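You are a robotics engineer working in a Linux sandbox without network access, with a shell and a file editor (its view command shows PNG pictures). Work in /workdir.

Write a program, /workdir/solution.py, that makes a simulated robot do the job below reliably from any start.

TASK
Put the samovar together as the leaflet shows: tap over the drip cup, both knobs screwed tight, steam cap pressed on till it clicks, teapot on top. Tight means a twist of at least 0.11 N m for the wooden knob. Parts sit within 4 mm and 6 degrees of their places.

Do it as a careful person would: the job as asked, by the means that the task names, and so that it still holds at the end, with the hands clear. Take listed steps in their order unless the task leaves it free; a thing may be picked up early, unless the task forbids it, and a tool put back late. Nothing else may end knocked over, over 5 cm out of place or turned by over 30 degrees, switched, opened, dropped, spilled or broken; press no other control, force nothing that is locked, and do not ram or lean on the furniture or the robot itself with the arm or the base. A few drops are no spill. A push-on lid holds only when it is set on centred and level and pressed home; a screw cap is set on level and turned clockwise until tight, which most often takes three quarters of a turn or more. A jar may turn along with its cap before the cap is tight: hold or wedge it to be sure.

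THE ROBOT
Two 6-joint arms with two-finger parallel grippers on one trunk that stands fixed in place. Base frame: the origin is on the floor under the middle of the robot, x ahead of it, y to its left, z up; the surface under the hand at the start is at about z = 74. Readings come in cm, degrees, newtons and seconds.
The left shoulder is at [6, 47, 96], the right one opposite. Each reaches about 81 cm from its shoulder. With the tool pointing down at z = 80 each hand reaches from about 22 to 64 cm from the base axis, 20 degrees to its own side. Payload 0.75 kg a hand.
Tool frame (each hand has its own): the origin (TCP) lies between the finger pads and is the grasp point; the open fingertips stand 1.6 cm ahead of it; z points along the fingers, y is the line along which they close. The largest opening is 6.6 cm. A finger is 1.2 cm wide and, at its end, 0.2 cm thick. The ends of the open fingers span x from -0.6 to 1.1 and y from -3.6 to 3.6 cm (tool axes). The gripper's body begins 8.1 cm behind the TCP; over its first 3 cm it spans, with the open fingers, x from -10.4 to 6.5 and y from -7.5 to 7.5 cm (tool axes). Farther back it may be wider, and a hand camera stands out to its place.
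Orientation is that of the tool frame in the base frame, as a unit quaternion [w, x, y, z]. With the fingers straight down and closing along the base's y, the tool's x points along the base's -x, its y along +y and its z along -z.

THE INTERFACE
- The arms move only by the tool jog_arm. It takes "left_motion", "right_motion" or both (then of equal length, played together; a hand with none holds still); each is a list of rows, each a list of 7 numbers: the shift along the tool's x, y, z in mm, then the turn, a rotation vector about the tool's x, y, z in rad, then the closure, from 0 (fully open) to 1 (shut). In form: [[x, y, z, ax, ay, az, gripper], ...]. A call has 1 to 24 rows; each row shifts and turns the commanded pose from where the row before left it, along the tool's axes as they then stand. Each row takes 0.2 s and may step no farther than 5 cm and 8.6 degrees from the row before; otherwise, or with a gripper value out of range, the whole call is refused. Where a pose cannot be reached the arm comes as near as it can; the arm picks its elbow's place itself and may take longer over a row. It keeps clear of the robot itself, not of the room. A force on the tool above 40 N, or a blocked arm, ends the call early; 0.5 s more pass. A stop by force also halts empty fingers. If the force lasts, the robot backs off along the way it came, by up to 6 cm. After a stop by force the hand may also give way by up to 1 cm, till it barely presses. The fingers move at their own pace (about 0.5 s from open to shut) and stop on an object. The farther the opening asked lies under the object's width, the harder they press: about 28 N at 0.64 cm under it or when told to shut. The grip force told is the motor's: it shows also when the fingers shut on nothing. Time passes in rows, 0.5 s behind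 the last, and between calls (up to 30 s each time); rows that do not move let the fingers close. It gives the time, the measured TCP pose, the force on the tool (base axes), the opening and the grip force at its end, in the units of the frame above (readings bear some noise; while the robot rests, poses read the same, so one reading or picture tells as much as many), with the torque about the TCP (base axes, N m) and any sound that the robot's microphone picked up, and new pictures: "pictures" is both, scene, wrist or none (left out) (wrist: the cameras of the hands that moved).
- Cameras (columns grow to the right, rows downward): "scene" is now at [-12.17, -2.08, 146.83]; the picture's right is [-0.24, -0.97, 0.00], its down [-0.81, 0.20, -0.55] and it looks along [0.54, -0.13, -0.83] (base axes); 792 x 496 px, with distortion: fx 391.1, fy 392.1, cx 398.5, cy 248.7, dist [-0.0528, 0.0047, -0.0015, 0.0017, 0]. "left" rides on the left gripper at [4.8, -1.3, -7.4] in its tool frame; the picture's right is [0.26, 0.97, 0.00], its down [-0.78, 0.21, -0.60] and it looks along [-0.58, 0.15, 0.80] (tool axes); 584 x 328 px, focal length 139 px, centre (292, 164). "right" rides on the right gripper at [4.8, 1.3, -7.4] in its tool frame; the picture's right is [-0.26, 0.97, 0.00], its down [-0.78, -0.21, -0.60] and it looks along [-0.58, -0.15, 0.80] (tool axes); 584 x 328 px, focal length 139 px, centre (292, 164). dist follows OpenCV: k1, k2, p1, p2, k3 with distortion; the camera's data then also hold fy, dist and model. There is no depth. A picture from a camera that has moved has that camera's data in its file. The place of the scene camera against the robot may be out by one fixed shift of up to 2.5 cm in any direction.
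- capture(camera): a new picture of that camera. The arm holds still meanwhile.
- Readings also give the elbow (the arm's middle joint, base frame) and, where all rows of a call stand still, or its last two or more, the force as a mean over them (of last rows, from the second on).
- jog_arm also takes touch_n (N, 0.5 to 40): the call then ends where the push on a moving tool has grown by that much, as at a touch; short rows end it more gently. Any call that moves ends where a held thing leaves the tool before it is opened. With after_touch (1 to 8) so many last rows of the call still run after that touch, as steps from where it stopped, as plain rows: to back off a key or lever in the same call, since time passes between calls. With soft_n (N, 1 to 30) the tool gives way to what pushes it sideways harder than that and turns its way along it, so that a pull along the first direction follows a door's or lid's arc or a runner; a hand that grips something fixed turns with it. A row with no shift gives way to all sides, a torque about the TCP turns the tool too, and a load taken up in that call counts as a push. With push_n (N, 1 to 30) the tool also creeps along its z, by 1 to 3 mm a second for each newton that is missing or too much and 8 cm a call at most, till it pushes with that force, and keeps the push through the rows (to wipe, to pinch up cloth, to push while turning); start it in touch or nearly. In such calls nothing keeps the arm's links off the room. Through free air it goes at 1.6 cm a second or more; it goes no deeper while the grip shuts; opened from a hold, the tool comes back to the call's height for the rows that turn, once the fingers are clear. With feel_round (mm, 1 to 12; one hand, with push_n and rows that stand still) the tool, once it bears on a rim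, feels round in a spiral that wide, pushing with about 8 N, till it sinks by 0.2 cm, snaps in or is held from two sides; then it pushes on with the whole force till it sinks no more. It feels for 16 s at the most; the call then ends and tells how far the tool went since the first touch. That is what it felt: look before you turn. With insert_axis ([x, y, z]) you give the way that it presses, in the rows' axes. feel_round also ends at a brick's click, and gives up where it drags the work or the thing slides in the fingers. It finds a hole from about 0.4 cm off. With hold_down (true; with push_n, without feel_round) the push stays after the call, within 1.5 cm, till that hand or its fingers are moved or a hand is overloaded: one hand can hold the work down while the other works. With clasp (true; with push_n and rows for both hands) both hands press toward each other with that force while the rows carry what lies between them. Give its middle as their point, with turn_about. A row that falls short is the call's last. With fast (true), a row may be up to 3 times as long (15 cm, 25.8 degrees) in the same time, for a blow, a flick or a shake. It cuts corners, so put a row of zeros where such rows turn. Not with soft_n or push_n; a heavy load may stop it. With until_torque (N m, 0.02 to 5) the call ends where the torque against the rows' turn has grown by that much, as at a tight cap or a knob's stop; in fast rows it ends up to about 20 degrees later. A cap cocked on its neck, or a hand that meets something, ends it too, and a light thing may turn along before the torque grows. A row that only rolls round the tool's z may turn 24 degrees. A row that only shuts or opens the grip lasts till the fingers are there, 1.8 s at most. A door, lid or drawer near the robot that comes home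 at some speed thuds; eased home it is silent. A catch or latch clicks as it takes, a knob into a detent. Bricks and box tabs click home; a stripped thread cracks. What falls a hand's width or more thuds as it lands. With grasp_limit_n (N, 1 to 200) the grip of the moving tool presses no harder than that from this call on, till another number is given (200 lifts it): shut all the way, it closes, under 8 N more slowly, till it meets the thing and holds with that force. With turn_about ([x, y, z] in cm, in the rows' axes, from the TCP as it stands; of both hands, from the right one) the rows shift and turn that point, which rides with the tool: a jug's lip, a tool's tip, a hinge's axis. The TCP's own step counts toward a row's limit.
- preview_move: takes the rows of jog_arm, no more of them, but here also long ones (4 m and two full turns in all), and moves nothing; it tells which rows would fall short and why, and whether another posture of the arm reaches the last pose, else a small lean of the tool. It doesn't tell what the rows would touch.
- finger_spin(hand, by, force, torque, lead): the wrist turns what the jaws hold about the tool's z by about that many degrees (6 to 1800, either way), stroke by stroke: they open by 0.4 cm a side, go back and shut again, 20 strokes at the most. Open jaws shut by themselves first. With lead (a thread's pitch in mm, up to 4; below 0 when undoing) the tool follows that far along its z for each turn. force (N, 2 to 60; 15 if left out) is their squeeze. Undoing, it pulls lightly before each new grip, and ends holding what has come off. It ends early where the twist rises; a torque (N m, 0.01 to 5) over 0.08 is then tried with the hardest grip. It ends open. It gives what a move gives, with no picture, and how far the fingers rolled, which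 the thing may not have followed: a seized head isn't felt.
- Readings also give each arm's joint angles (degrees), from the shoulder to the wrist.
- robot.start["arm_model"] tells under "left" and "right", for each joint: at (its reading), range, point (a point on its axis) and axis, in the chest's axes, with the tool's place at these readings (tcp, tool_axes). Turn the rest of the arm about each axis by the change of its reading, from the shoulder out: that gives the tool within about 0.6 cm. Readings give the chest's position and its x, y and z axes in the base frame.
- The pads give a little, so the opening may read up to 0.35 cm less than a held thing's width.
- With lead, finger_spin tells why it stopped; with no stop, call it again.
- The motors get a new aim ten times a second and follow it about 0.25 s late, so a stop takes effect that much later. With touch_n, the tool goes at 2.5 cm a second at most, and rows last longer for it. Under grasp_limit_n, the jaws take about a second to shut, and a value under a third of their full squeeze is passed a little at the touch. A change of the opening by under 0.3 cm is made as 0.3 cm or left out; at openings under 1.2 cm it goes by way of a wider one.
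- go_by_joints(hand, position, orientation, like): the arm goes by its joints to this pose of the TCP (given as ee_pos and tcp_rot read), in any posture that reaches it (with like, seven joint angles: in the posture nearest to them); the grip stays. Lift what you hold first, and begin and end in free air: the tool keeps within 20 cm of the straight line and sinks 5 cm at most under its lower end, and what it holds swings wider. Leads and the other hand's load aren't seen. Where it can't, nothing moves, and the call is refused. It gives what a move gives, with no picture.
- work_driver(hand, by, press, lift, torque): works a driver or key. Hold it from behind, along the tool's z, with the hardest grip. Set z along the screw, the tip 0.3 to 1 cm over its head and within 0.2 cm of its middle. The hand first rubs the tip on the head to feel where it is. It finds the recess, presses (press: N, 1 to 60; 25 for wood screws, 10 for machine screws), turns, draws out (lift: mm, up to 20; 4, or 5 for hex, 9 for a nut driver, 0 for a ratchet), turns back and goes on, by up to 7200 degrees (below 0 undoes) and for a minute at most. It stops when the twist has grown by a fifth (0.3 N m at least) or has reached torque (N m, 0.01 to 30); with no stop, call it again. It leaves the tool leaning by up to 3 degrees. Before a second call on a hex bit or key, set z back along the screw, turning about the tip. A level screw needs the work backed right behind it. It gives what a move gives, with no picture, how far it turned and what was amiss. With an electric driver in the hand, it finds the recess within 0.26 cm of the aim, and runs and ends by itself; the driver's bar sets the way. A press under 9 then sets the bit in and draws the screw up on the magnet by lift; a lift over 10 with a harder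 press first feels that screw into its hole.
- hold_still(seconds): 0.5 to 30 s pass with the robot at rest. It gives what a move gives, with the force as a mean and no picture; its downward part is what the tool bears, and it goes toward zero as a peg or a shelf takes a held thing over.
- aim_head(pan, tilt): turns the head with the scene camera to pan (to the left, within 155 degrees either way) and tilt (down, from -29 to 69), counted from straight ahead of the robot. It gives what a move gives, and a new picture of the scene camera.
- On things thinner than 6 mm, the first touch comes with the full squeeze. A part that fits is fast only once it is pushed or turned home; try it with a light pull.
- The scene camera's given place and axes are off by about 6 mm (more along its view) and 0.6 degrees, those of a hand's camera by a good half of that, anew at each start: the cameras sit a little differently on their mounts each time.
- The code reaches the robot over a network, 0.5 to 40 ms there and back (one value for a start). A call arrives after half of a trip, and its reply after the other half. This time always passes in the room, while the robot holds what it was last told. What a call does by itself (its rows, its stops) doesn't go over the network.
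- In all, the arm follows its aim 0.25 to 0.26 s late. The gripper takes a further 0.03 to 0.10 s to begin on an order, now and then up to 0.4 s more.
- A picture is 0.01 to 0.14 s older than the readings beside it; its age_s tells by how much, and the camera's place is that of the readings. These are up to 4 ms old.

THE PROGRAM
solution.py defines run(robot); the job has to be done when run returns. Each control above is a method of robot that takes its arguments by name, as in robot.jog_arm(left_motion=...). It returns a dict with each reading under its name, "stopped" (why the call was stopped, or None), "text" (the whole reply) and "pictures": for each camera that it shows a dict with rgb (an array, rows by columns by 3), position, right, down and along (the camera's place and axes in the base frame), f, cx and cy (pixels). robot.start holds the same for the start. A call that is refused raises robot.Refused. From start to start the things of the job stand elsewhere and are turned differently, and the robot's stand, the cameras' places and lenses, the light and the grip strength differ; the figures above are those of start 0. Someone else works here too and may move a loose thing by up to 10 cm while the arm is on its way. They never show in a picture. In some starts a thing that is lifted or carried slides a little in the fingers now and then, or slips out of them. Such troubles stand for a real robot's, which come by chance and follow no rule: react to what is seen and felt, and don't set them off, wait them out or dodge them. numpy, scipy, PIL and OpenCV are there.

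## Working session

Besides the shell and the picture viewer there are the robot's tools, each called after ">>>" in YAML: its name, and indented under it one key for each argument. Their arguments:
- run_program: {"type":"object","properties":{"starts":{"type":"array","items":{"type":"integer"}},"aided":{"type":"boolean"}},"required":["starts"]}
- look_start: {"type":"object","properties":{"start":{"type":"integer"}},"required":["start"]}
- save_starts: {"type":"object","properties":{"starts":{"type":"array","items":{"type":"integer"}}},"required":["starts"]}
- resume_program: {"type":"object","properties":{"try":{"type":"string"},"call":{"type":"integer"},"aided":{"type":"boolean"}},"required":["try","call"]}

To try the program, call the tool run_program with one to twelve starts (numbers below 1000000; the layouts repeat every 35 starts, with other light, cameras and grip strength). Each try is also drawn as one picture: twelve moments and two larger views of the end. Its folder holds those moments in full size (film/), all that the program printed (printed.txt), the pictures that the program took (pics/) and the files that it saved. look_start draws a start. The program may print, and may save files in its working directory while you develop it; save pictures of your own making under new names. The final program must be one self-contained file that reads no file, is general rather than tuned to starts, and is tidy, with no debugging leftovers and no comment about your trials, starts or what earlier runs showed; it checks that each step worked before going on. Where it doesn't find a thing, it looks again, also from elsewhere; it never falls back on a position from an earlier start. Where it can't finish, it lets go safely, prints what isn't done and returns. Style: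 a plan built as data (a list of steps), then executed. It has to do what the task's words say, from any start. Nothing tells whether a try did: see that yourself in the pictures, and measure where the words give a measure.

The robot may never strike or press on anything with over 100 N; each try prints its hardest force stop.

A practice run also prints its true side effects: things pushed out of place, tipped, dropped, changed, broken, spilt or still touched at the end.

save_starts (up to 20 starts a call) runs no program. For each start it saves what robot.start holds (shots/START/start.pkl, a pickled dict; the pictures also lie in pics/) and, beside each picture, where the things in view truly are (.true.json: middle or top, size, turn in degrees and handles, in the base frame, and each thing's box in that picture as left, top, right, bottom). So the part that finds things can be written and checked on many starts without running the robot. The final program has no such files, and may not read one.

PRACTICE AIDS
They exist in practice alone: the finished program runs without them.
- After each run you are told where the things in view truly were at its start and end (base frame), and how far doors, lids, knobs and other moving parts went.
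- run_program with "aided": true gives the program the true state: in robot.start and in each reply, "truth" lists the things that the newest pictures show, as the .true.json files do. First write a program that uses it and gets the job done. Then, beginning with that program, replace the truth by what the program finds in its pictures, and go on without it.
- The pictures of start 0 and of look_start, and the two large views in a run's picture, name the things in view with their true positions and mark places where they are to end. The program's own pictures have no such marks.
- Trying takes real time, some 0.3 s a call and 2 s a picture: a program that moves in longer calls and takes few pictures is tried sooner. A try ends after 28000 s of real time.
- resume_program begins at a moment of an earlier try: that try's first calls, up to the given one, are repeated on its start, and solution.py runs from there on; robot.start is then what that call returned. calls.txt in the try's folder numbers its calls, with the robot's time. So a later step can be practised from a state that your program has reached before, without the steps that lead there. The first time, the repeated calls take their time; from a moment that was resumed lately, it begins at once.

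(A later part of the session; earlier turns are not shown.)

```bash
cd /workdir/dev; cat src/85_planner.py src/75_grips.py
```

```text
# ---------------------------------------------------------------- planner
# A hold is a hand with one of a part's grips. Costs tell how awkward a hold is; inf where it can't be had.

Leg = namedtuple('Leg', 'cost hand grips grip goal final')
NO_LEG = Leg(np.inf, *[None] * 5)
RELAY_COST = 4.
RELAY_WEIGHTS = {'urn': 3, 'tap key': 2, 'ring lid': 1.5}
HANDOVER_WEIGHTS = {'urn': 5, 'first knob': .8, 'second knob': .8}
MOST_TORQUE = 10.55  # N m with which the shoulder still lifts
BORNE_IN_SLIDING = 4.5  # N
STUD_REACH, EASY_REACH = 54., 61.
PLACES = np.random.default_rng(0).uniform((22, -56, -180), (60, 56, 180), (1800, 3))


def reach_costs(hand, tools, rise, opening, load):
    """For an arm that comes straight down to each tool pose."""
    balls, tilts = hand_balls(opening), np.degrees(np.arccos(np.clip(-tools[..., 2, 2], -1, 1)))
    handy = (abs(tools[..., 2, 1]) < .14) & (tilts < 60)
    handy[handy] = (tools[handy][:, 2, :3] @ balls[:, :3].T - balls[:, 3]).min(1, initial=0) + tools[handy][:, 2, 3] > TABLE + .05
    joints = solve(hand, np.array([tools[handy], raised(tools[handy], rise)]))
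    slack = leeway(joints).min(0)
    costs = np.full(tilts.shape, np.inf)
    costs[handy] = (np.where(slack > 3, 2.5 * np.exp(-slack / 7), np.inf) + .5 * (tilts[handy] / 40) ** 2
                    + .2 * (joints[0, :, 3] / 45) ** 2)
    if load > BORNE_IN_SLIDING:
        excess = torques(hand, joints[0], load)[:, 1] - MOST_TORQUE
        costs[handy] += np.where(excess < 0, 3 * np.exp(excess / .4), np.inf)
    return costs


def room_costs(hand, tools, rise, opening, things):
    """For the open hand that comes straight down to each tool pose among things."""
    joints = solve(hand, np.array([raised(tools, height) for height in np.linspace(0, rise, 3)]))
    points, radii = arm_balls(hand, joints, hand_balls(opening))
    gaps = clearance(points, radii, things, False, 2.5).min(0)
    return np.where((gaps > .1) & (clearance(points[0], radii, []) > .05), 3 * np.exp(-gaps / .6), np.inf)


def swing_costs(hand, tools, others):
    """A slanted hand that rolls far between two poses tilts its load on the way, and a heavy one swings in the fingers."""
    roll = solve(hand, tools)[..., 3::2].sum(-1) - solve(hand, others)[..., 3::2].sum(-1)
    tilts = np.degrees(np.arccos(np.clip(-tools[..., 2, 2], -1, 1)))
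    return np.where(tilts * (1 - np.cos(np.radians(roll) / 2)) > 13, np.inf, 0)


def heavy(name):
    return PARTS[name].grips[0].load > BORNE_IN_SLIDING


def carrying_costs(name, poses, other):
    """The costs by pose and hold of carrying a part between each pose and the other one."""
    if not heavy(name):
        return np.zeros((len(poses), 1))
    return np.hstack([swing_costs(hand, poses[:, None] @ grips.tools, other @ grips.tools)
                      for hand, grips in itertools.product(HANDS, PARTS[name].grips)])


def holds(name):
    return [(hand, grips, tool) for hand in HANDS for grips in PARTS[name].grips for tool in grips.tools]


def holding_costs(name, poses, things=None, rise=0., most_load=np.inf):
    """The costs by the part's pose, its turn and the hold. Without things, only the reach counts."""
    turned, tables = poses[:, None] @ turn(Z, PARTS[name].turns), []
    for hand, grips in itertools.product(HANDS, PARTS[name].grips):
        tools, height = turned[:, :, None] @ grips.tools, max(rise, grips.rise)
        costs = reach_costs(hand, tools, height, grips.opening, min(grips.load, most_load))
        if things is not None and np.isfinite(costs).any():
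            costs[np.isfinite(costs)] += room_costs(hand, tools[np.isfinite(costs)], height, grips.opening, things)
        tables.append(costs + grips.drawback)
    return np.concatenate(tables, -1)


def seating_costs(name, seat, things):
    costs = holding_costs(name, seat[None], things, STEPS[name].depth + 2.5)[0]
    if STEPS[name].finish == 'screw':
        costs[:, [tool[2, 2] > -.999 for _, _, tool in holds(name)]] = np.inf
    return costs


def cheapest_route(stops, ends):
    """The cost, the first hold and the rows of the cheapest way on from row 0.

    For each place, stops holds the costs by hold, and ends the cost of going from there straight to the seat.
    """
    worth = ends
    for _ in range(3):
        arrivals = stops + RELAY_COST + worth[:, None]
        departures = stops + arrivals[1:].min(0)
        worth = np.minimum(ends, departures.min(1))
    rows = [0]
    while worth[rows[-1]] < ends[rows[-1]]:
        rows.append(1 + arrivals[1:, departures[rows[-1]].argmin()].argmin())
    return worth[0], departures[0].argmin(), rows


def make_leg(name, cost, hold, picks, puts, goal, final):
    """The leg with this hold, turned as suits best at its two ends."""
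    hand, grips, tool = holds(name)[hold]
    first, last = (PARTS[name].turns[costs[:, hold].argmin()] for costs in (picks, puts))
    return Leg(cost, hand, grips, turn(Z, first) @ tool, goal @ turn(Z, last - first), final)


def slid(start, end, shares):
    step = between(start, end) * [1, 1, 0, 0, 0, 1]
    return np.array([nudge(start, step * share) for share in shares])


def gaps_to(name, poses, things, enough=4.):
    """How near a part would come to things in each of these poses."""
    balls = shape_balls(PARTS[name].shape)
    return clearance(apply(poses, balls[:, :3]), balls[:, 3], things, False, enough)


def stacked(name, site):
    """Where a part ends if the foot stands at site."""
    step = STEPS[name]
    return site if step.onto is None else stacked(step.onto, site) @ shift(step.seat)


class Planner(Surveyor):
    """Chooses where the samovar is built, and how each part gets there."""

    def __init__(self, robot):
        super().__init__(robot)
        self.site, self.done = None, []

    def loose(self):
        return [name for name in STEPS if name not in self.done]

    def seat(self, name):
        """Where a part is to end, reckoned from what is in place under it."""
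        step = STEPS[name]
        if step.onto is None:
            return self.site
        return (self.belief.pose(step.onto) if step.onto in self.done else self.seat(step.onto)) @ shift(step.seat)

    def table_margins(self, points):
        """How far inside the table's edges, and ahead of the platform, each set of points lies."""
        margins = points[..., 0].min(-1) - PLATFORM_FRONT
        for corner, (x, y) in zip(self.table, unit(np.roll(self.table, -1, 0) - self.table)):
            margins = np.minimum(margins, (points @ [-y, x, 0]).min(-1) - corner @ [-y, x])
        return margins

    def standing_costs(self, name, poses):
        """A part's base has to be on the table, and the rest of it had better be over it."""
        points = shape_balls(PARTS[name].shape)[:, :3]
        base, whole = (apply(poses, some[cv2.convexHull(np.float32(some[:, :2]), returnPoints=False)[:, 0]])
                       for some in (points[points[:, 1] > -6.5], points))
        firm, ahead = self.table_margins(base) > 1, whole[..., 0].min(-1) - PLATFORM_FRONT
        costs = .4 * np.maximum(-self.table_margins(whole), 0) + np.maximum(2 - ahead, 0)
        return np.where(firm & (ahead > 1), costs, np.inf)

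    def sliding_costs(self, name, goals, room):
        """What it takes to slide a part to each goal and to clear so much room round it."""
        paths = np.array([slid(self.belief.pose(name), goal, np.linspace(.1, 1, 8)) for goal in goals])
        costs = self.standing_costs(name, paths[:, 2:]).max(1)
        costs[norm(goals - self.belief.pose(name), axis=(1, 2)) < .01] = 0
        for other, (shape, pose) in zip(self.known, self.things()):
            if other != name:
                swept = gaps_to(name, paths, [(shape, pose)]).min(1) < 1.5
                covered = norm(goals[:, :2, 3] - pose[:2, 3], axis=1) < room + shape.radius
                weight = RELAY_WEIGHTS.get(other, 1) if other in self.loose() else 20
                costs += RELAY_COST * weight * (swept | covered & (other not in ('ash pan', 'grate', 'urn', 'leaflet'))) * (shape is not KNOB)
        return costs

    def building_cost(self, site, picks):
        """What it takes to bring all parts onto a foot at this site."""
        cost, things = 0, self.things(STEPS) + [(FOOT, site)]
        for name in list(STEPS)[1:]:
            puts = seating_costs(name, stacked(name, site), things).min(0)
            own_side = np.repeat(np.isfinite(picks[name]).reshape(2, -1).any(1), len(puts) // 2)
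            relay = RELAY_COST * (RELAY_WEIGHTS.get(name, 1) + ~own_side * HANDOVER_WEIGHTS.get(name, .2)) + min(picks[name].min(), 5)
            cost += (np.minimum(picks[name], relay) + puts).min()
            things = things + [(PARTS[name].shape, stacked(name, site))]
            if np.isinf(cost):
                break
        return cost

    def pair_knobs(self, site):
        """Give each knob the stud on its side."""
        knobs = [step.part for step in PLAN if step.finish == 'screw' and step.part in self.loose()]
        sides = np.array([(self.belief.pose(name)[1, 3], stacked(name, site)[1, 3]) for name in knobs])
        if len(knobs) == 2 and np.diff(sides, axis=0).prod() < 0:
            self.belief.swap(*knobs)

    def choose_site(self):
        """Choose the place for the foot at which all can be done with the least ado. False: it stands there."""
        start = self.belief.pose('foot')
        grid = np.array(list(itertools.product(np.arange(27, 52.), np.arange(-24, 25., 2), range(-165, 166, 15))))
        sites = np.vstack([start[None], placed_at(grid + [0, 0, heading(start[:3, 0])], UPRIGHT)])
        shoulders = np.array([SHOULDERS[hand][:2] for hand in HANDS])
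        reaches = norm(apply(sites, np.c_[STUDS + [SOCKET], [0] * 3])[..., None, :2] - shoulders, axis=-1).min(-1)
        effort = np.r_[0, 5 + norm(grid[:, :2] - start[:2, 3], axis=1) / 10 + abs(grid[:, 2]) / 9]
        effort += np.exp((reaches - STUD_REACH - [0, 0, 4]) / .7).sum(1)
        guess = self.standing_costs('foot', sites)
        for name in list(STEPS)[1:]:
            shoulder = shoulders[norm(shoulders - self.belief.pose(name)[:2, 3], axis=1).argmin()]
            excess = norm(sites[:, :2, 3] - shoulder, axis=1) - EASY_REACH + 4 * (name == 'urn')
            guess += np.clip(excess / 2, 0, RELAY_COST) * RELAY_WEIGHTS.get(name, 1)
        best = np.union1d(np.argsort(effort + guess)[:400], 0)
        guess[best] -= self.standing_costs('foot', sites[best]).clip(0, 99)
        effort[best] += self.sliding_costs('foot', sites[best], 13)
        self.pair_knobs(start)
        picks = {name: holding_costs(name, self.lifting_place(name)[None], self.things(STEPS))[0].min(0) for name in STEPS}
        costs = {}
        for k in [0, *best[np.argsort((effort + guess)[best])][:60]]:
            if len(costs) < 14 or np.isinf(min(costs.values())):
                costs[k] = effort[k] + self.building_cost(sites[k], picks)
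        if np.isinf(min(costs.values())):
            raise Trouble('no place on the table is fit to build on')
        self.site = sites[min(costs, key=costs.get)]
        self.pair_knobs(self.site)
        return min(costs, key=costs.get) > 0

    def lifting_place(self, name):
        """Where a part is best lifted from: where it stands or, for a heavy one that is too far out, a place nearby."""
        start = self.belief.pose(name)
        if not heavy(name):
            return start
        steps = np.array([(0, 0, 0)] + list(itertools.product(range(-12, 1, 2), range(-8, 9, 2), [0])))
        goals = np.array([shift(step) @ start for step in steps])
        costs = holding_costs(name, goals).min((1, 2))
        costs[1:] += 2 + norm(steps[1:], axis=1) / 10 + self.sliding_costs(name, goals[1:], -np.inf)
        return goals[costs.argmin()]

    def spots(self, name):
        """Free places on the table for a part, upright or no farther from that than it is now, and what speaks against each."""
        pose = self.belief.pose(name)
        poses = placed_at(PLACES, UPRIGHT)
        for k, rest in enumerate(rest for rest in PARTS[name].rests + PARTS[name].falls if 0 < lean(rest) < lean(pose) + 10):
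            poses[k::3] = placed_at(PLACES[k::3], rest)
        margins = self.table_margins(apply(poses, shape_balls(PARTS[name].shape)[:, :3]))
        gaps = np.minimum(gaps_to(name, poses, self.things([name]), 8), margins)
        costs = 2 * np.exp(-gaps / 3) + norm(poses[:, :3, 3] - pose[:3, 3], axis=1) / 150
        return poses[gaps > 2][:400], costs[gaps > 2][:400]

    def next_leg(self, name, without=(), keep_clear=()):
        """The first leg of the cheapest way to a part's seat.

        The last leg is planned for the time when the part's turn comes, and starts outside keep_clear.
        """
        earlier = list(itertools.takewhile(lambda other: other != name, self.loose()))
        built = [(PARTS[other].shape, self.seat(other)) for other in earlier]
        now, then = self.things([name, *without]), self.things([name, *without, *earlier]) + built
        puts = seating_costs(name, self.seat(name), self.things(self.loose()) + built if earlier else now)

        def last_legs(poses, costs):
            gaps = gaps_to(name, poses, built + list(keep_clear))[:, None]
            crowding = np.where(gaps > 1.2, 3 * np.exp((1.2 - gaps) / .7), np.inf)
            return costs.min(1) + carrying_costs(name, poses, self.seat(name)) + puts.min(0) + crowding

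        start = self.belief.pose(name)[None]
        picks = holding_costs(name, start, then)
        direct = last_legs(start, picks).min()
        last = make_leg(name, direct, last_legs(start, picks).argmin(), picks[0], puts, self.seat(name), True)
        if direct < RELAY_COST + puts.min() + 2 or np.isinf(puts.min()):
            return last if np.isfinite(direct) else NO_LEG
        spots, drawbacks = self.spots(name)
        spots, drawbacks = np.vstack([start, spots]), np.r_[0, drawbacks]
        stops = holding_costs(name, spots) + drawbacks[:, None, None] / 2
        ends, unsure, rows = last_legs(spots, stops).min(1), set(range(len(spots))), [0]
        swings = carrying_costs(name, spots, start)
        while unsure & set(rows):
            for row in unsure & set(rows):
                stops[row] = holding_costs(name, spots[row, None], now)[0] + drawbacks[row] / 2
                ends[row] = last_legs(spots[row, None], holding_costs(name, spots[row, None], then) + drawbacks[row] / 2).min()
                unsure.remove(row)
            cost, hold, rows = cheapest_route(stops.min(1) + swings, ends)
        if len(rows) > 1:
            return make_leg(name, cost, hold, stops[0], stops[rows[1]], spots[rows[1]], False)
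        return last if np.isfinite(direct) else NO_LEG

    def slide_leg(self, name, goal, without=()):
        """The leg that slides a part as far toward a goal as one grip allows."""
        start, around = self.belief.pose(name), self.things([name, *without])
        for share in (1, .7, .5, .3):
            path = slid(start, goal, np.linspace(0, share, 5))
            worst = holding_costs(name, path, around, most_load=BORNE_IN_SLIDING).max(0)
            if worst.min() < 6:
                break
        return make_leg(name, worst.min(), worst.min(0).argmin(), worst, worst, path[-1], share == 1)

    def leg_aside(self, name, leg):
        """The leg to a free place on the table for a part that is in the hand."""
        spots, costs = self.spots(name)
        tools = spots @ leg.grip
        costs += reach_costs(leg.hand, tools, leg.grips.rise, leg.grips.opening, leg.grips.load)
        if heavy(name):
            costs += swing_costs(leg.hand, tools, self.arms[leg.hand].tool)
        near = np.isfinite(costs)
        if near.any():
            costs[near] += room_costs(leg.hand, tools[near], leg.grips.rise, leg.grips.opening, self.things([name]))
        if np.isinf(costs.min(initial=np.inf)):
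            raise Trouble(f'no room to put the {name} down')
        return leg._replace(goal=spots[costs.argmin()], final=False)

    def blocker(self, name, plan):
        """A loose part that has to go before plan(without) finds a leg for this one, if there is any."""
        here = self.belief.pose(name)[:3, 3]
        others = sorted(set(self.loose()) - {name, 'foot'},
                        key=lambda other: norm(self.belief.pose(other)[:3, 3] - here) - PARTS[other].shape.radius)
        for count, other in enumerate(others[:4], 1):
            if np.isfinite(plan(others[:count]).cost):
                return other
        return None
# ---------------------------------------------------------------- grips

Grips = namedtuple('Grips', 'tools width opening rise load drawback')
ANY_TURN, ONE_WAY, UPRIGHT = tuple(range(0, 360, 15)), (0,), shift(0, 0, TABLE)
NO_LIFTING = 99.  # the load of a grip that serves only to slide or turn a part
# turns: those that leave the part as it was; rests: the ways in which it may be laid out; falls: those in which it may land
Part = namedtuple('Part', 'shape tone turns grips rests falls', defaults=[[UPRIGHT], []])


def grips(shape, places, width, opening, azimuths=ONE_WAY, tilts=(0, 10, 20, 30, 40, 48, 54), load=0., pad=PAD, drawback=0.):
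    """Tool poses in a part's frame that put the pads on both sides of a place, along its y, and clear the part."""
    tilts = sorted({sign * tilt for tilt in tilts for sign in (1, -1)})
    tools = np.array([turn(Z, azimuth) @ place @ turn(Y, tilt) @ DOWN @ shift(-pad)
                      for place in places for azimuth in azimuths for tilt in tilts])
    balls = hand_balls(opening)
    tools = tools[clearance(apply(tools, balls[:, :3]), balls[:, 3], [(shape, np.eye(4))], False) > .02]
    return Grips(tools, width, opening, shape.height - places[0][2, 3] + 3.5, load, drawback)


def across(shape, z, width, opening, **options):
    return grips(shape, [shift(0, 0, z)], width, opening, **options)


def on_wall(shape, radius, z, width, opening, **options):
    return grips(shape, [shift(0, radius, z), shift(0, -radius, z)], width, opening, **options)


def lying(height, axis, tilt):
    return shift(0, 0, TABLE + height) @ turn(axis, tilt)


ALL_ROUND = (0, 15, 35, 45, 55, 70, 90, 110, 125, 135, 143)
KNOB_PART = Part(KNOB, 'brown', ANY_TURN, [
    across(KNOB, 2.3, 2.5, 4.4, tilts=ALL_ROUND, pad=PAD * Z),
    grips(KNOB, [shift(0, 0, 1.8) @ turn(X, side) for side in (90, -90)], 3.6, 5.4, tilts=(0,), pad=.9 * Z)],
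    rests=[UPRIGHT, lying(1.26, Y, 92)])
KEY_PART = Part(KEY, 'brass', (0, 180), [
    across(KEY, 4.6, .54, 2.8, tilts=(0, 10, 20, 30, 40, 48, 54, 75)),
    across(KEY, 4.5, 3.2, 5., azimuths=(90,), tilts=(48, 54, 100), pad=np.array([.3, 0, 1.25]), drawback=4.)],
    falls=[lying(1.35, X, 99.5), lying(.44, Y, 75)])
CAP_PART = Part(CAP, 'brass', ANY_TURN, [across(CAP, 1.2, 1.9, 3.8, tilts=(0, 10, 20, 30, 40, 48, 54, 70, 90, 110, 135))],
                falls=[lying(.94, Y, 89), lying(1.79, Y, 135.5)])
PARTS = {
    'leaflet': Part(LEAFLET, 'white', ONE_WAY, []),
    'urn': Part(URN, 'brass', ONE_WAY, [across(URN, 15.8, 4.8, WIDEST, azimuths=ANY_TURN, load=6.8),
                                        across(URN, 17.2, 4.8, WIDEST, azimuths=ANY_TURN, tilts=(0, 15, 30), load=NO_LIFTING)]),
    'foot': Part(FOOT, 'brass', ONE_WAY, [on_wall(FOOT, 3.9, 5.1, .65, 2.6, azimuths=ANY_TURN, load=3.)]),
    'ring lid': Part(LID, 'brass', ONE_WAY, [across(LID, 2.25, 5.9, WIDEST, azimuths=ANY_TURN, load=2.)]),
    'teapot': Part(TEAPOT, 'white', ONE_WAY, [across(TEAPOT, 7.8, 5.3, WIDEST, azimuths=ANY_TURN, load=1.5)]),
    'crown': Part(CROWN, 'brass', ANY_TURN, [on_wall(CROWN, 4.15, 4.3, .25, 2., load=.8)]),
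    'key block': Part(BLOCK, 'wood', (0, 180), []),
    'grate': Part(GRATE, 'black', ANY_TURN, [across(GRATE, 1.7, 1.2, 3., load=.8)]),
    'teapot lid': Part(TEAPOT_LID, 'white', ANY_TURN, [across(TEAPOT_LID, 2.5, 1.56, 3.4)]),
    'ash pan': Part(PAN, 'steel', ANY_TURN, [across(PAN, 1.4, 1.1, 2.4, tilts=(0, 8, 16)), across(PAN, 1.3, 5.2, WIDEST)]),
    'tap key': KEY_PART,
    'first knob': KNOB_PART,
    'second knob': KNOB_PART,
    'steam cap': CAP_PART,
}
```

```bash
cd /workdir/dev; cat src/70_arm.py src/60_belief.py
```

```text
# ---------------------------------------------------------------- arm

SAG = np.array([0, -.1, -.5, -.1, .17, 0])  # degrees by which each joint rests off its aim
FRICTION = np.array([.15, .23, .3, .2, .15, .2])  # degrees by which it trails its aim
SAG_PER_TORQUE = np.array([0, .19, .29, .5, .3, 0])
FRICTION_PER_TORQUE = np.array([0, .09, .02, 0, 0, 0])
JUMP = np.array([.07, .1, .12, .16, .14, .12])  # scatter of the place where a joint sticks again


class Trouble(Exception):
    """Something went wrong that a new try may mend."""


class Arm:
    """Moves one arm, making up for the sag and the friction of its joints."""

    def __init__(self, hand, call, belief):
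        self.hand, self.call, self.belief = hand, call, belief
        self.closure = self.load = 0.
        self.lose_aim()

    @property
    def joints(self):
        return self.belief.joints[self.hand]

    @property
    def tool(self):
        return self.belief.pose(self.hand)

    def aims_for(self, wanted, ways=0):
        """The aims that bring the joints to these readings from the sides given, or hold them there."""
        strain = torques(self.hand, wanted, self.load)
        friction = np.diff(self.lags, axis=0)[0] / 2 + FRICTION_PER_TORQUE * abs(strain)
        return wanted - self.lags.mean(0) - SAG_PER_TORQUE * strain + ways * friction

    def lose_aim(self):
        """After a stop the commanded pose is known only roughly, and the lags learnt on the way may be wrong."""
        self.aim, self.adrift = self.joints, True
        self.lags = np.array([SAG - FRICTION, SAG + FRICTION])

    def jump(self, joints):
        """Command these joints outright; only for free air."""
        tool = chain(self.hand, joints)[-1]
        self.call('go_by_joints', hand=self.hand, position=tool[:3, 3].tolist(),
                  orientation=np.roll(Rotation.from_matrix(tool[:3, :3]).as_quat(), 1).tolist(),
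                  like=np.insert(joints * READING_SIGNS[self.hand], 2, 0).tolist())
        self.aim, self.adrift = joints, False

    def send(self, aims, **options):
        """Play one row for each set of joint aims."""
        aims = np.clip(aims, *END_STOPS)
        lead = int(abs((aims[0] - self.aim) * JOINT_SWEEP)[:3].sum() / 4)
        if lead:
            self.send(np.linspace(self.aim, aims[0], lead + 2)[1:-1])
        tools = chain(self.hand, np.vstack([self.aim, aims]))[-1]
        steps = inv(tools[:-1]) @ tools[1:]
        rows = np.c_[steps[:, :3, 3] * 10, Rotation.from_matrix(steps[:, :3, :3]).as_rotvec(), [self.closure] * len(steps)]
        reply = self.call('jog_arm', **{self.hand + '_motion': rows.tolist()}, **options)
        self.aim = aims[-1]
        if reply['stopped']:
            self.lose_aim()
            raise Trouble(f"the {self.hand} arm was stopped: {reply['stopped']}")
        return reply

    def follow(self, wanted, moving=None, free=True):
        """Pass through these joint readings, a row each. In free air the lags are learnt from the outcome."""
        steps = np.diff(np.vstack([self.joints, wanted]), axis=0)
        way = abs(steps).sum(0)
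        ways = np.sign(steps) * (way > .1 if moving is None else moving)
        aims = self.aims_for(wanted, ways)
        self.send(np.vstack([aims, aims[-1]]))
        if free:
            miss = np.clip(self.joints - wanted[-1], -2, 2) * .7
            self.lags += miss * np.array([ways[-1] > 0, ways[-1] < 0]) + miss * (way > 3) * np.array([ways[-1] < 0, ways[-1] > 0])
            band = np.clip(np.diff(self.lags, axis=0)[0] / 2, .3 * FRICTION, 2 * FRICTION + .3)
            self.lags = np.where(ways[-1] > 0, self.lags[0] + band, self.lags[1] - band) + np.array([-band, band])

    def travel(self, corners):
        """Go through joint corners, easing in and out of each stretch."""
        if self.adrift:
            self.jump(self.aim)
        for corner in corners:
            tools = chain(self.hand, np.linspace(self.joints, corner, 9))[-1]
            steps = np.array([between(a, b) for a, b in zip(tools, tools[1:])])
            rows = int(12 * max(norm(steps[:, :3], axis=1).max() / 3.6, norm(steps[:, 3:], axis=1).max() / .12)) + 2
            pieces = rows // 24 + 1
            for end in np.linspace(self.joints, corner, pieces + 1)[1:]:
                self.follow(self.joints + np.outer(eased(min(rows // pieces + 1, 23)), end - self.joints))

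    def glide(self, tool, pace=.8, free=True):
        """Go straight to a true pose nearby, by about pace cm a row."""
        start, step = self.tool, between(self.tool, tool)
        rows = min(int(max(norm(step[:3]), 15 * norm(step[3:])) / pace) + 1, 23)
        wanted = np.array([self.belief.readings_for(self.hand, nudge(start, step * share)) for share in eased(rows)])
        if abs(np.diff(np.vstack([self.joints, wanted]), axis=0)).max() > 12:
            raise Trouble('a straight move would swing the arm')
        self.follow(wanted, free=free)

    def settle(self, tool, point=(0, 0, 0), across=.08, up=.15, tries=12):
        """Inch on till a point of the tool's frame lies where this pose puts it, stirring few joints each time."""
        weights = 1 / np.r_[across, across, up, np.radians([.7] * 3)]
        for _ in range(tries):
            miss = between(self.tool @ shift(point), tool @ shift(point)) * weights
            if max(norm(miss[:2]), abs(miss[2]), norm(miss[3:])) < 1:
                return True
            slopes = self.belief.slopes(self.hand, (self.tool @ shift(point))[:3, 3])
            slopes = slopes[:, self.belief.slots[self.hand]][:, LASTING] * weights[:, None]
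            choices = []
            for moving in np.array(list(itertools.product((0, 1), repeat=6))[1:]):
                used = slopes * moving
                change = np.linalg.solve(used.T @ used + .3 * np.eye(6), used.T @ miss)
                choices.append((norm(used @ change - miss) ** 2 + .5 * norm(used * JUMP) ** 2, change, moving))
            _, change, moving = min(choices, key=lambda choice: choice[0])
            before = self.joints  #dev
            self.follow(self.joints[None] + change, moving)
            say('      inch', miss / weights * [1, 1, 1, 57, 57, 57], 'want', change, 'got', self.joints - before)  #dev
        return False

    def before_dip(self, tool, height):
        """The pose about so high over this one from which a dip leads to it."""
        slopes = jacobian(chain(self.hand, solve(self.hand, tool)))[:, 1]
        return nudge(tool, slopes * height / slopes[2])

    def dip(self, drop, resistance=6.):
        """Sink by the shoulder alone, which strays least. False: the hand met resistance (N) before that."""
        start, aim = self.tool[2, 3], self.aims_for(self.joints, np.eye(6)[1])
        asked, forces, behind = 0., [], []
        while start - self.tool[2, 3] < drop:
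            asked += .2
            forces.append(self.send(np.array([self.lowered(aim, asked)] * 3))[self.hand + '_mean force'][2])
            behind.append(asked - start + self.tool[2, 3])
            say(f'      dip {asked:.1f} {start - self.tool[2, 3]:.2f} F {forces[-1]}')  #dev
            if len(forces) > 2 and forces[-1] - np.median(forces[:-2]) > resistance and behind[-1] > behind[-3] + .2 or behind[-1] > 1.6:
                return False
        return True

    def lowered(self, aim, drop):
        """These aims with the shoulder's changed so that the tool sinks by drop."""
        return aim - np.eye(6)[1] * drop / jacobian(chain(self.hand, self.joints))[2, 1]

    def roll(self, angle, **options):
        """Turn the last joint alone."""
        rows = int(abs(angle - self.aim[5]) / 23) + 1
        return self.send(np.linspace(self.aim, np.r_[self.aim[:5], angle], rows + 1)[1:], **options)

    def bear(self, load, joints=None):
        """Change smoothly to bearing this load, where the arm is or at the given readings."""
        self.load = load
        aim = self.aims_for(self.joints if joints is None else joints)
        rows = min(int(norm((aim - self.aim) * JOINT_SWEEP) / .7) + 1, 22)
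        self.send(np.vstack([np.linspace(self.aim, aim, rows + 1)[1:], aim, aim]))

    def set_fingers(self, opening, **options):
        """Open or shut the fingers; returns the opening that they reach."""
        self.closure = float(np.clip(1 - opening / WIDEST, 0, 1))
        return self.send(np.array([self.aim] * 3), **options)[self.hand + '_width']


def eased(count):
    shares = np.arange(1, count + 1) / count
    return shares * shares * (3 - 2 * shares)
# ---------------------------------------------------------------- belief

# An arm's flaws: lasting and passing joint errors (degrees), give under its own weight and
# under a newton of load, and errors of its mount and links.
FLAWS = np.r_[1, 1, 1, 1.8, 1.8, 2.2, .12, .12, .12, .2, .2, .2, .1, .1, .4, .015, .02, .08, .12, .12, .12, .15, .12, .12]
LASTING, PASSING, GIVE, BUILD = slice(0, 6), slice(6, 12), slice(12, 18), slice(18, 24)


class Belief:
    """A Kalman filter over the arms' flaws and the poses of things, each of which may ride on another."""

    def __init__(self):
        self.doubt = np.zeros((0, 0))
        self.slots, self.parents, self.offsets, self.joints = {}, {}, {}, {}
        self.flaws = {hand: np.zeros(len(FLAWS)) for hand in HANDS}
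        self.loads = dict.fromkeys(HANDS, 0.)
        for hand in HANDS:
            self.reserve(hand, np.diag(FLAWS ** 2))

    def reserve(self, name, doubt):
        if name not in self.slots:
            self.slots[name] = slice(len(self.doubt), len(self.doubt) + len(doubt))
            self.doubt = np.pad(self.doubt, (0, len(doubt)))
        slot = self.slots[name]
        self.doubt[slot] = self.doubt[:, slot] = 0
        self.doubt[slot, slot] = doubt

    def enter(self, name, offset, doubt, parent=None):
        self.reserve(name, doubt)
        self.parents[name], self.offsets[name] = parent, offset

    def swap(self, name, other):
        for table in (self.slots, self.parents, self.offsets):
            table[name], table[other] = table[other], table[name]

    def riders(self, name):
        """All that rides on a thing, and on that in turn."""
        return [rider for child, parent in self.parents.items() if parent == name for rider in [child, *self.riders(child)]]

    def loosen(self, name, doubt):
        """Allow for a move of a thing, whose covariance is given in base axes."""
        axes = np.kron(np.eye(2), self.pose(self.parents[name])[:3, :3])
        self.doubt[self.slots[name], self.slots[name]] += axes.T @ doubt @ axes

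    def read(self, hand, joints):
        """Take new joint readings; the passing errors fade with the way gone."""
        way = abs(joints - self.joints.get(hand, joints))
        kept = np.exp(-(way + way.mean()) / 25)
        rows = np.arange(len(self.doubt))[self.slots[hand]][PASSING]
        self.doubt[rows] *= kept[:, None]
        self.doubt[:, rows] *= kept
        self.doubt[rows, rows] += (1 - kept ** 2) * FLAWS[PASSING] ** 2
        self.flaws[hand][PASSING] *= kept
        self.joints[hand] = joints

    def tool(self, hand, joints):
        """The true pose of the tool at these readings, and its nudge for each flaw."""
        flaws = self.flaws[hand]
        frames = chain(hand, joints + flaws[LASTING] + flaws[PASSING])
        turns, lever = jacobian(frames), frames[-1][:3, 3] - SHOULDERS[hand]
        give = (turns * -turns[2] / [1, .3, .3, 1, .15, 1])[:, [1, 2, 4]]
        give = np.hstack([give, give * self.loads[hand]])
        build = np.zeros((6, 6))
        build[:3] = np.c_[np.eye(3), np.radians(np.cross(X, lever)), frames[1][:3, 2], frames[2][:3, 2]]
        build[3, 3] = np.radians(1)
        return nudge(frames[-1], give @ flaws[GIVE] + build @ flaws[BUILD]), np.hstack([turns, turns, give, build])

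    def readings_for(self, hand, tool):
        """The joint readings at which the tool truly has this pose."""
        errors, wanted = self.flaws[hand][LASTING] + self.flaws[hand][PASSING], tool
        for _ in range(3):
            joints = solve(hand, wanted) - errors
            wanted = nudge(chain(hand, joints + errors)[-1], between(self.tool(hand, joints)[0], tool))
        return joints

    def pose(self, name):
        if name is None:
            return np.eye(4)
        if name in HANDS:
            return self.tool(name, self.joints[name])[0]
        return self.pose(self.parents[name]) @ self.offsets[name]

    def slopes(self, name, origin):
        """How the state's errors move a thing, as a nudge about origin."""
        if name is None:
            return np.zeros((6, len(self.doubt)))
        if name in HANDS:
            out, (pose, own) = self.slopes(None, origin), self.tool(name, self.joints[name])
        else:
            parent = self.pose(self.parents[name])
            out, pose = self.slopes(self.parents[name], origin), parent @ self.offsets[name]
            own = np.kron(np.eye(2), parent[:3, :3])
        out[:, self.slots[name]] += np.vstack([own[:3] + np.cross(own[3:].T, origin - pose[:3, 3]).T, own[3:]])
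        return out

    def relation(self, name, other):
        """The slopes of a thing's pose against another's, and its doubt."""
        origin = self.pose(name)[:3, 3]
        slopes = self.slopes(name, origin) - self.slopes(other, origin)
        return slopes, slopes @ self.doubt @ slopes.T

    def hang(self, name, parent):
        """Let a thing ride on another from now on."""
        frame, change = self.pose(parent), np.eye(len(self.doubt))
        change[self.slots[name]] = np.kron(np.eye(2), frame[:3, :3].T) @ self.relation(name, parent)[0]
        self.doubt = change @ self.doubt @ change.T
        self.offsets[name], self.parents[name] = inv(frame) @ self.pose(name), parent

    def learn(self, name, other, information, pull):
        """Take a measurement of a thing against another, as its information and that times the nudge found."""
        slopes, doubt = self.relation(name, other)
        gain = self.doubt @ slopes.T @ inv(np.eye(6) + information @ doubt)
        self.doubt = self.doubt - gain @ information @ slopes @ self.doubt
        self.doubt = (self.doubt + self.doubt.T) / 2
        change = gain @ pull
        for hand in HANDS:
            self.flaws[hand] += change[self.slots[hand]]
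        for thing, offset in self.offsets.items():
            self.offsets[thing] = nudge(offset, change[self.slots[thing]])

    def gauge(self, name, other, point, way, by, error):
        """Take it as known, within error, that a point of a thing lies farther along a way than believed."""
        slopes = np.r_[way, np.cross(point - self.pose(name)[:3, 3], way)] / error
        self.learn(name, other, np.outer(slopes, slopes), slopes * by / error)

    def pin(self, name, other, pose, doubt):
        """Take it as known, within doubt, that a thing has this pose while the other is where it is believed."""
        self.learn(name, other, inv(doubt), inv(doubt) @ between(self.pose(name), pose))
```

```bash
cd /workdir/dev; cat src/50_parts.py; cat devhooks.py; cat v2.py
```

```text
# ---------------------------------------------------------------- parts
# A part's origin is the middle of its underside. The tap, the drip cup and the steam nipple lie toward -y.

STUDS = [(6.2, 0), (-6.2, 0)]
NIPPLE = (0, -5.8)
SOCKET = (0, -12.25)


class Shape:
    """What a part looks like (marks, opaque drums) and what room it takes (solid drums, with a bore)."""

    def __init__(self, height, edges, solid, opaque=(), outlines=lambda eye: [], screen=None):
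        self.height = height
        self.edges = edges
        self.outlines = outlines
        self.opaque = opaque
        self.solid = np.array([(*drum, -9)[:6] for drum in solid], float)
        self.screen = screen or [(x, y, radius + .1, low, high) for x, y, radius, low, high, _ in self.solid]
        self.radius = (np.hypot(*self.solid[:, :2].T) + self.solid[:, 2]).max()

    def marks(self, eye):
        return np.vstack(self.edges + self.outlines(eye))


def plate_edges():
    sides = [turn(Z, angle)[:3, :3] for angle in (0, 90, 180, 270)]
    return ([line(side @ [-6, 6, 1.68], side @ [6, 6, 1.68], side @ Y, WARM) for side in sides[:2] + sides[3:]]
            + [line([s * 2.4, -6, 1.68], [s * 6, -6, 1.68], -Y, WARM) for s in (1, -1)]
            + [line([s * 2.04, -7, 1.32], [s * 2.04, -12.5, 1.32], s * X, WARM) for s in (1, -1)])


def urn_outline(eye):
    handles = [rod([s * 11.63, -2.2, 10.47], [s * 11.63, 2.2, 10.47], .87, WARM, eye) for s in (1, -1)]
    pipes = [rod([0, y0, z0], [0, y1, z1], .5, WARM, eye) for y0, z0, y1, z1 in ((-8.6, 5, -10.8, 5), (-15.1, 4, -15.2, 2.4))]
    return handles + pipes + [outline([(1.08, 3.7), (1.14, 6.3)], WARM, eye, shift(SOCKET, 0), ends=False)]


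def key_outline(eye):
    bow = [(.8, 3.05), (1.6, 4.33), (1.46, 5.64), (0, 6.3)]
    rows = [outline([(.45, 0), (.6, 2.4), (.9, 2.45), (.9, 2.75)], WARM, eye)]
    for side, face, ((x0, z0), (x1, z1)) in itertools.product((1, -1), (Y, -Y), zip(bow, bow[1:])):
        start, end = np.array([side * x0, 0, z0]) + .27 * face, np.array([side * x1, 0, z1]) + .27 * face
        rim = unit(np.array([side * (z1 - z0), 0, x0 - x1]))
        if (eye - start) @ rim * ((eye - start) @ face) < 0:
            rows.append(line(start, end, rim + face, WARM, pitch=.25))
    return rows


def knob_outline(eye):
    rows = outline([(1.03, 0), (1.02, 1.15), (1.25, 1.6), (1.26, 3.05), (.68, 3.6)], BROWN, eye)
    rows[rows[:, 2] < .1, 12] = WARM
    return [rows]


def stud_outlines(eye, knobs):
    return [KNOB.marks(eye - (*at, 1)) + np.r_[at, 1, [0] * 10] if at in knobs
            else outline([(.29, 1.), (.29, 1.75)], COOL, eye, shift(at, 0)) for at in STUDS]


def lid_pins(knobs=(), rings=()):
    """What shows the lid's turn, with or without its rings: the nipple, and the studs or the knobs that sit on them."""
    opaque = LID.opaque + [(*at, radius, low + 1, high + 1) for at in knobs for _, _, radius, low, high in KNOB.opaque]
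    return Shape(LID.height, [*rings, LID.edges[-1]], LID.solid, opaque, lambda eye: stud_outlines(eye, knobs))


def teapot_outline(eye):
    body = [(2.8, .3), (3.7, 1.2), (4.25, 2.4), (4.63, 3.7), (4.46, 5), (3.92, 6.1), (3.4, 6.8)]
    rods = [((4.9, 3.7), (5.9, 4.4), .7), ((6.3, 5.8), (7.25, 7.5), .43), ((-5.15, 6.5), (-6.35, 6.25), .42),
            ((-6.9, 4.8), (-7.05, 5.55), .42)]
    return [outline(body, BRIGHT, eye, ends=False)] + [rod([x0, 0, z0], [x1, 0, z1], radius, BRIGHT, eye)
                                                        for (x0, z0), (x1, z1), radius in rods]


FOOT = Shape(
    6.2, plate_edges() + [ring(4.25, 6.2, WARM, -1), ring(4.2, 6.2, BRIGHT, 1), ring(3.6, 6.2, DARK),
                          ring(2.66, 3.02, WARM, at=(0, -15.15))],
    [(0, 0, 4.25, 3.8, 6.2, 3.55), (0, 0, 4.25, 1.7, 3.8, 2.8), (0, 0, 6.3, 0, 1.7), (0, -8, 2.4, .8, 1.4),
     (0, -11.5, 2.4, .8, 1.4), (0, -15.15, 2.7, 0, 3.1)] + [(x, y, 2.2, 0, 1.7) for x in (-4.4, 4.4) for y in (-4.4, 4.4)],
    opaque=[(0, 0, 3.4, 1.8, 6.1), (0, 0, 4.1, 1.8, 5.5), (0, -15.15, 2.3, 1.5, 2.8)])
PAN = Shape(
    2., [ring(2.6, 2, BRIGHT), ring(2.39, 2, DARK), ring(.53, 2, BRIGHT)],
    [(0, 0, 2.6, 0, 2, 2.35), (0, 0, 2.6, 0, .25), (0, 0, .55, 0, 2)], screen=[(0, 0, 2.7, 0, 2)])
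GRATE = Shape(
    2.8, [ring(3.35, .3, DARK, -1), ring(3.35, 0, DARK, 1)],
    [(0, 0, 3.35, 0, .35), (0, 0, .6, 0, 2.8)], opaque=[(0, 0, .7, 0, 2.8)])
URN = Shape(
    17.8, [ring(8.05, 12.96, WARM, -1), ring(7.45, 12.96, DARK), ring(2.47, 17.8, BRIGHT), ring(2.1, 17.8, DARK),
           ring(1.16, 6.5, WARM, at=SOCKET), ring(.67, 6.5, DARK, at=SOCKET)],
    [(0, 0, 8.4, 4, 13), (0, 0, 6.8, 1.5, 4), (0, 0, 3.4, 0, 1.5), (0, 0, 2.4, 13, 17.8, 2.1), (0, -9.5, 1.2, 4.4, 5.6),
     (*SOCKET, 1.15, 3.5, 6.5), (0, -14, .7, 4.2, 5.5), (0, -15.1, .6, 2.2, 5)]
    + [(s * x, y, 1.3, 7.5, top) for s in (1, -1) for x, top in ((9.4, 9.5), (11.3, 11.4)) for y in (-2.2, 0, 2.2)],
    opaque=[(0, 0, 2.05, 3, 17.7), (0, 0, 7.3, 2, 12.8), (0, 0, 8., 5, 11.5)],
    outlines=urn_outline)
KEY = Shape(
    6.3, [], [(0, 0, .6, 0, 2.4), (0, 0, .9, 2.4, 2.8)] + [(x, 0, .35, 3 + abs(x), 6.3 - abs(x) / 2) for x in np.arange(-1.25, 1.3, .5)],
    opaque=[(0, 0, .8, 2.5, 2.7)] + [(x, 0, .22, 2.8 + 1.2 * abs(x), 6.1 - abs(x) / 2) for x in np.arange(-1.2, 1.3, .3)],
    outlines=key_outline, screen=[(0, 0, .9, 0, 3), (0, 0, 1.6, 3, 6.3)])
LID = Shape(
    3.4, [ring(8.1, .9, WARM), ring(7.56, 1, LINE), ring(3.97, 1, LINE), ring(2.55, 3.4, DARK), ring(.27, 1.84, DARK, at=NIPPLE)],
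    [(0, 0, 8.1, 0, 1, 2.55), (0, 0, 2.95, 1, 3.4, 2.55), (*NIPPLE, .5, 1, 1.9)] + [(*at, .3, 1, 1.7) for at in STUDS],
    opaque=[(0, 0, 2.45, 1, 3.3), (0, 0, 2.9, 1.1, 2.9)], outlines=lambda eye: stud_outlines(eye, ()))
LID_RINGS = Shape(3.4, LID.edges[:-1], LID.solid, LID.opaque)
KNOB = Shape(
    3.6, [ring(1.05, .13, GLINT, 1)], [(0, 0, 1.05, 0, 1.3), (0, 0, 1.25, 1.3, 3.6)],
    opaque=[(0, 0, .95, .05, 1.6), (0, 0, 1.18, 1.65, 3.05)], outlines=knob_outline)
CAP_PROFILE = [(.92, 0), (.95, 1.59), (.43, 2.1)]
CAP = Shape(2.1, [ring(.95, 1.59, BRIGHT, 1)], [(0, 0, .95, 0, 2.1)], outlines=lambda eye: [outline(CAP_PROFILE, WARM, eye)])
CAP_BEFORE_BRASS = Shape(
    2.1, [ring(.95, 1.59, EITHER, 1), ring(.43, 2.1, EITHER)], CAP.solid, outlines=lambda eye: [outline(CAP_PROFILE, EITHER, eye)])
CROWN = Shape(
    4.5, [ring(4.25, 4.5, WARM), ring(2.57, 3.19, DARK)],
    [(0, 0, 4.25, 3.2, 4.5, 4.05), (0, 0, 4.25, 2.8, 3.2, 2.55), (0, 0, 2.9, 0, 2.8, 2.55)],
    screen=[(0, 0, 4.35, 2.8, 4.5), (0, 0, 3, 0, 2.8)])
TEAPOT = Shape(
    7.9, [ring(2.78, 7.95, BRIGHT, -1), ring(2.25, 7.88, DARK, 1), ring(2.33, 6.9, DARK, -1)],
    [(0, 0, 4.55, 2, 5.4), (0, 0, 3.4, 0, 2), (0, 0, 3.7, 5.4, 6.3), (0, 0, 2.7, 6.3, 7.9, 2.24), (5.3, 0, 1, 2.5, 4.5),
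     (6.8, 0, 1.1, 4, 7.8), (-4.8, 0, .9, 2.4, 6.9), (-6.5, 0, 1, 2.8, 6.9)],
    opaque=[(0, 0, 1.9, 1, 6), (0, 0, 4.2, 2.6, 5.2)], outlines=teapot_outline)
TEAPOT_LID = Shape(
    3.3, [ring(2.8, .7, BRIGHT, -1), ring(2.8, .6, BRIGHT, 1), ring(2.59, .87, LINE, 1)],
    [(0, 0, 2.1, 0, .6), (0, 0, 2.8, .6, 1), (0, 0, 1.8, 1, 1.5), (0, 0, .78, 1.5, 3.3)], opaque=[(0, 0, .8, 1.5, 3.3)])
BLOCK = Shape(
    2.2, [line(side @ [-a, b, 2.2], side @ [a, b, 2.2], side @ Y, WARM, -side @ Y)
          for side, a, b in [(turn(Z, angle)[:3, :3], *((3, 2), (2, 3))[angle // 90 % 2]) for angle in (0, 90, 180, 270)]],
    [(x, 0, 2.5, 0, 2.2) for x in (-1.3, 1.3)])
LEAFLET = Shape(
    27., [np.zeros((0, 13))], [(x, y, radius, bottom, top) for y, radius, bottom, top in ((0, 10.5, 0, 9), (1, 7.5, 9, 18), (2, 4.5, 18, 27))
                               for x in np.linspace(radius - 22, 22 - radius, 7)] + [(x, -7, 3.5, 0, 9) for x in (-19, 19)])
import pickle,sys,traceback
np.set_printoptions(precision=2,suppress=True,linewidth=200)
LOG=[];VIEWS=[];TRUTH={}
TN={'samovar foot':'foot','ash pan':'ash pan','iron grate':'grate','samovar urn':'urn','tap key':'tap key','ring lid':'ring lid','wooden knob':'knob','steam cap':'steam cap','samovar crown':'crown','small teapot':'teapot','small teapot lid':'teapot lid','key block':'key block'}
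TOFF={'foot':[0,5.9,0],'urn':[0,3.8,0],'teapot':[-.1,0,0]}
TH={'foot':6.2,'ash pan':2,'grate':2.8,'urn':17.8,'tap key':6.3,'ring lid':3.4,'knob':3.6,'steam cap':2.1,'crown':4.5,'teapot':7.9,'teapot lid':3.3,'key block':2.2}
def say(*a):
    with open('say.txt','a') as f: print(f'[{len(LOG)}]',*a,file=f)
def tpose(t):
    n=TN[t['name']]
    if t['tilt']>45: return shift(t['centre'])@turn(Z,t['yaw'])@turn(Y,t['tilt'])@shift(0,0,-TH[n]/2)
    return shift(t['centre'])@turn(Z,t['yaw'])@shift(TOFF.get(n,[0,0,0]))@shift(0,0,-TH[n]/2)
def record(rig,control,arguments):
    r=rig.reply;LOG.append((control,arguments if control!='jog_arm' else None,{**{k:v for k,v in r.items() if k!='arm_model'},'aims':{h:a.aim for h,a in getattr(rig,'arms',{}).items()}}))
    if r['stopped']: say('STOPPED',control,r['stopped'])
    for l in r['text'].split('\n'):
        if 'sound' in l or 'hear' in l or 'microphone' in l: say('SOUND',l)
def record_shot(rig,shot):
    rig.reply={**rig.reply,**shot};record(rig,'capture',None)
def true_of(rig,name):
    n='knob' if 'knob' in name else name
    c=[t for t in rig.reply.get('truth',[]) if TN.get(t['name'])==n]
    if c: return min(c,key=lambda t:norm(tpose(t)[:3,3]-rig.belief.pose(name)[:3,3]))
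def overlay(p,shape,pose,n=300,screens=()):
    half=max(shape.radius,shape.height/2)*1.15+.8
    c=pose[:3,3]+pose[:3,2]*shape.height*.6;o=p.pose[:3,3]
    z=unit(c-o);d=norm(c-o);x=unit(np.cross(p.pose[:3,1],z));y=np.cross(z,x)
    u=np.linspace(-half,half,n);U,V=np.meshgrid(u,u)
    im=cv2.remap(p.rgb,p.project(c+U[...,None]*x+V[...,None]*y).astype(np.float32),None,cv2.INTER_CUBIC)
    im=np.clip(255*(np.maximum(im,0)/255)**.75,0,255).astype(np.uint8)
    P,px,nr,ti=placed_marks(p,shape,pose,screens)
    if len(P):
        off,pl=edge_offsets(p,px,nr,ti,1.5,.7)
        for Q,a,b in zip(P-o,off,pl):
            uv=(np.array([Q@x,Q@y])/(Q@z)*d/half+1)*(n-1)/2
            cv2.circle(im,tuple(np.rint(np.clip(uv,-999,999)*4).astype(int)),5,(0,0,255) if b>.3 and abs(a)<.7 else (255,0,0),-1,cv2.LINE_AA,2)
    return im
def trace_spot(rig,picture,camera,name,shape,screens,pose,step,share,seen,count,surprise,good):
    t=true_of(rig,name) if name not in HANDS else None
    d=norm(pose[:3,3]-picture.pose[:3,3])
    say('    spot',name.ljust(11),'ok ' if good else 'BAD',f'd{d:.0f} sh{share:.2f} n{seen}/{count} sur{surprise:.1f}',step[:3],np.degrees(step[3:]).round(1),'' if t is None else f"true-fit {tpose(t)[:3,3]-pose[:3,3]} yaw {wrap(t['yaw']-heading(pose[:3,0])):.0f} tilt {t['tilt']}")
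    VIEWS.append((len(LOG),name,camera,picture.pose.copy(),pose.copy(),[(n,rig.belief.pose(n)) for n in rig.known if n!=name],good,share))
def dump():
    pickle.dump((LOG,VIEWS),open('log.pkl','wb'))
def true_gap(w,name):
    t=true_of(w,name)
    if not t: return ''
    return f"TRUE z {t['foot_top_z']} c {t['centre']} tilt {t['tilt']} yaw {t['yaw']} belief-err {w.belief.pose(name)[:3,3]-tpose(t)[:3,3]}"
def checkpoint(w,step):
    say('STEP',step.part,'t',w.reply['time'])
    st={k:v for k,v in w.__dict__.items() if k not in ('robot','arms','reply')}
    arms={h:{k:v for k,v in a.__dict__.items() if k not in ('call','belief')} for h,a in w.arms.items()}
    with open(f'ck{len(LOG)}.pkl','wb') as f: pickle.dump(({**st,'belief':w.belief.__dict__,'held':None},arms,step.part),f)
def restore(robot,path):
    st,arms,part=pickle.loads(path);w=Builder.__new__(Builder);w.__dict__.update(st);w.belief=Belief.__new__(Belief);w.belief.__dict__.update(st['belief'])
    w.__dict__.setdefault('handled',set(PARTS))
    w.robot,w.reply=robot,robot.start;w.arms={h:Arm(h,w.call,w.belief) for h in HANDS}
    for h in HANDS: w.arms[h].__dict__.update(arms[h])
    return w,part
# v2.py RUN call:name ... overlays, mounts from any run
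exec(open('lib.py').read())
L,V=load(sys.argv[1]);ims=[]
for a in sys.argv[2:]:
    i,_,n=a.partition(':');i=int(i)
    vs=[v for v in V if v[0]==i and (v[1].startswith(n) or v[1].endswith(n))]
    _,name,camera,cp,pose,others,good,share=vs[0];h=camera.split()[0];r=L[i-1][2];p=Picture(r['pictures'][h],cp)
    im=overlay(p,PARTS[name].shape,pose,300,[(PARTS[n].shape,g) for n,g in others]);cv2.putText(im,f'{i} {name} {share:.2f}',(2,12),0,.45,(255,255,255));ims.append(im)
montage(ims,4)
```

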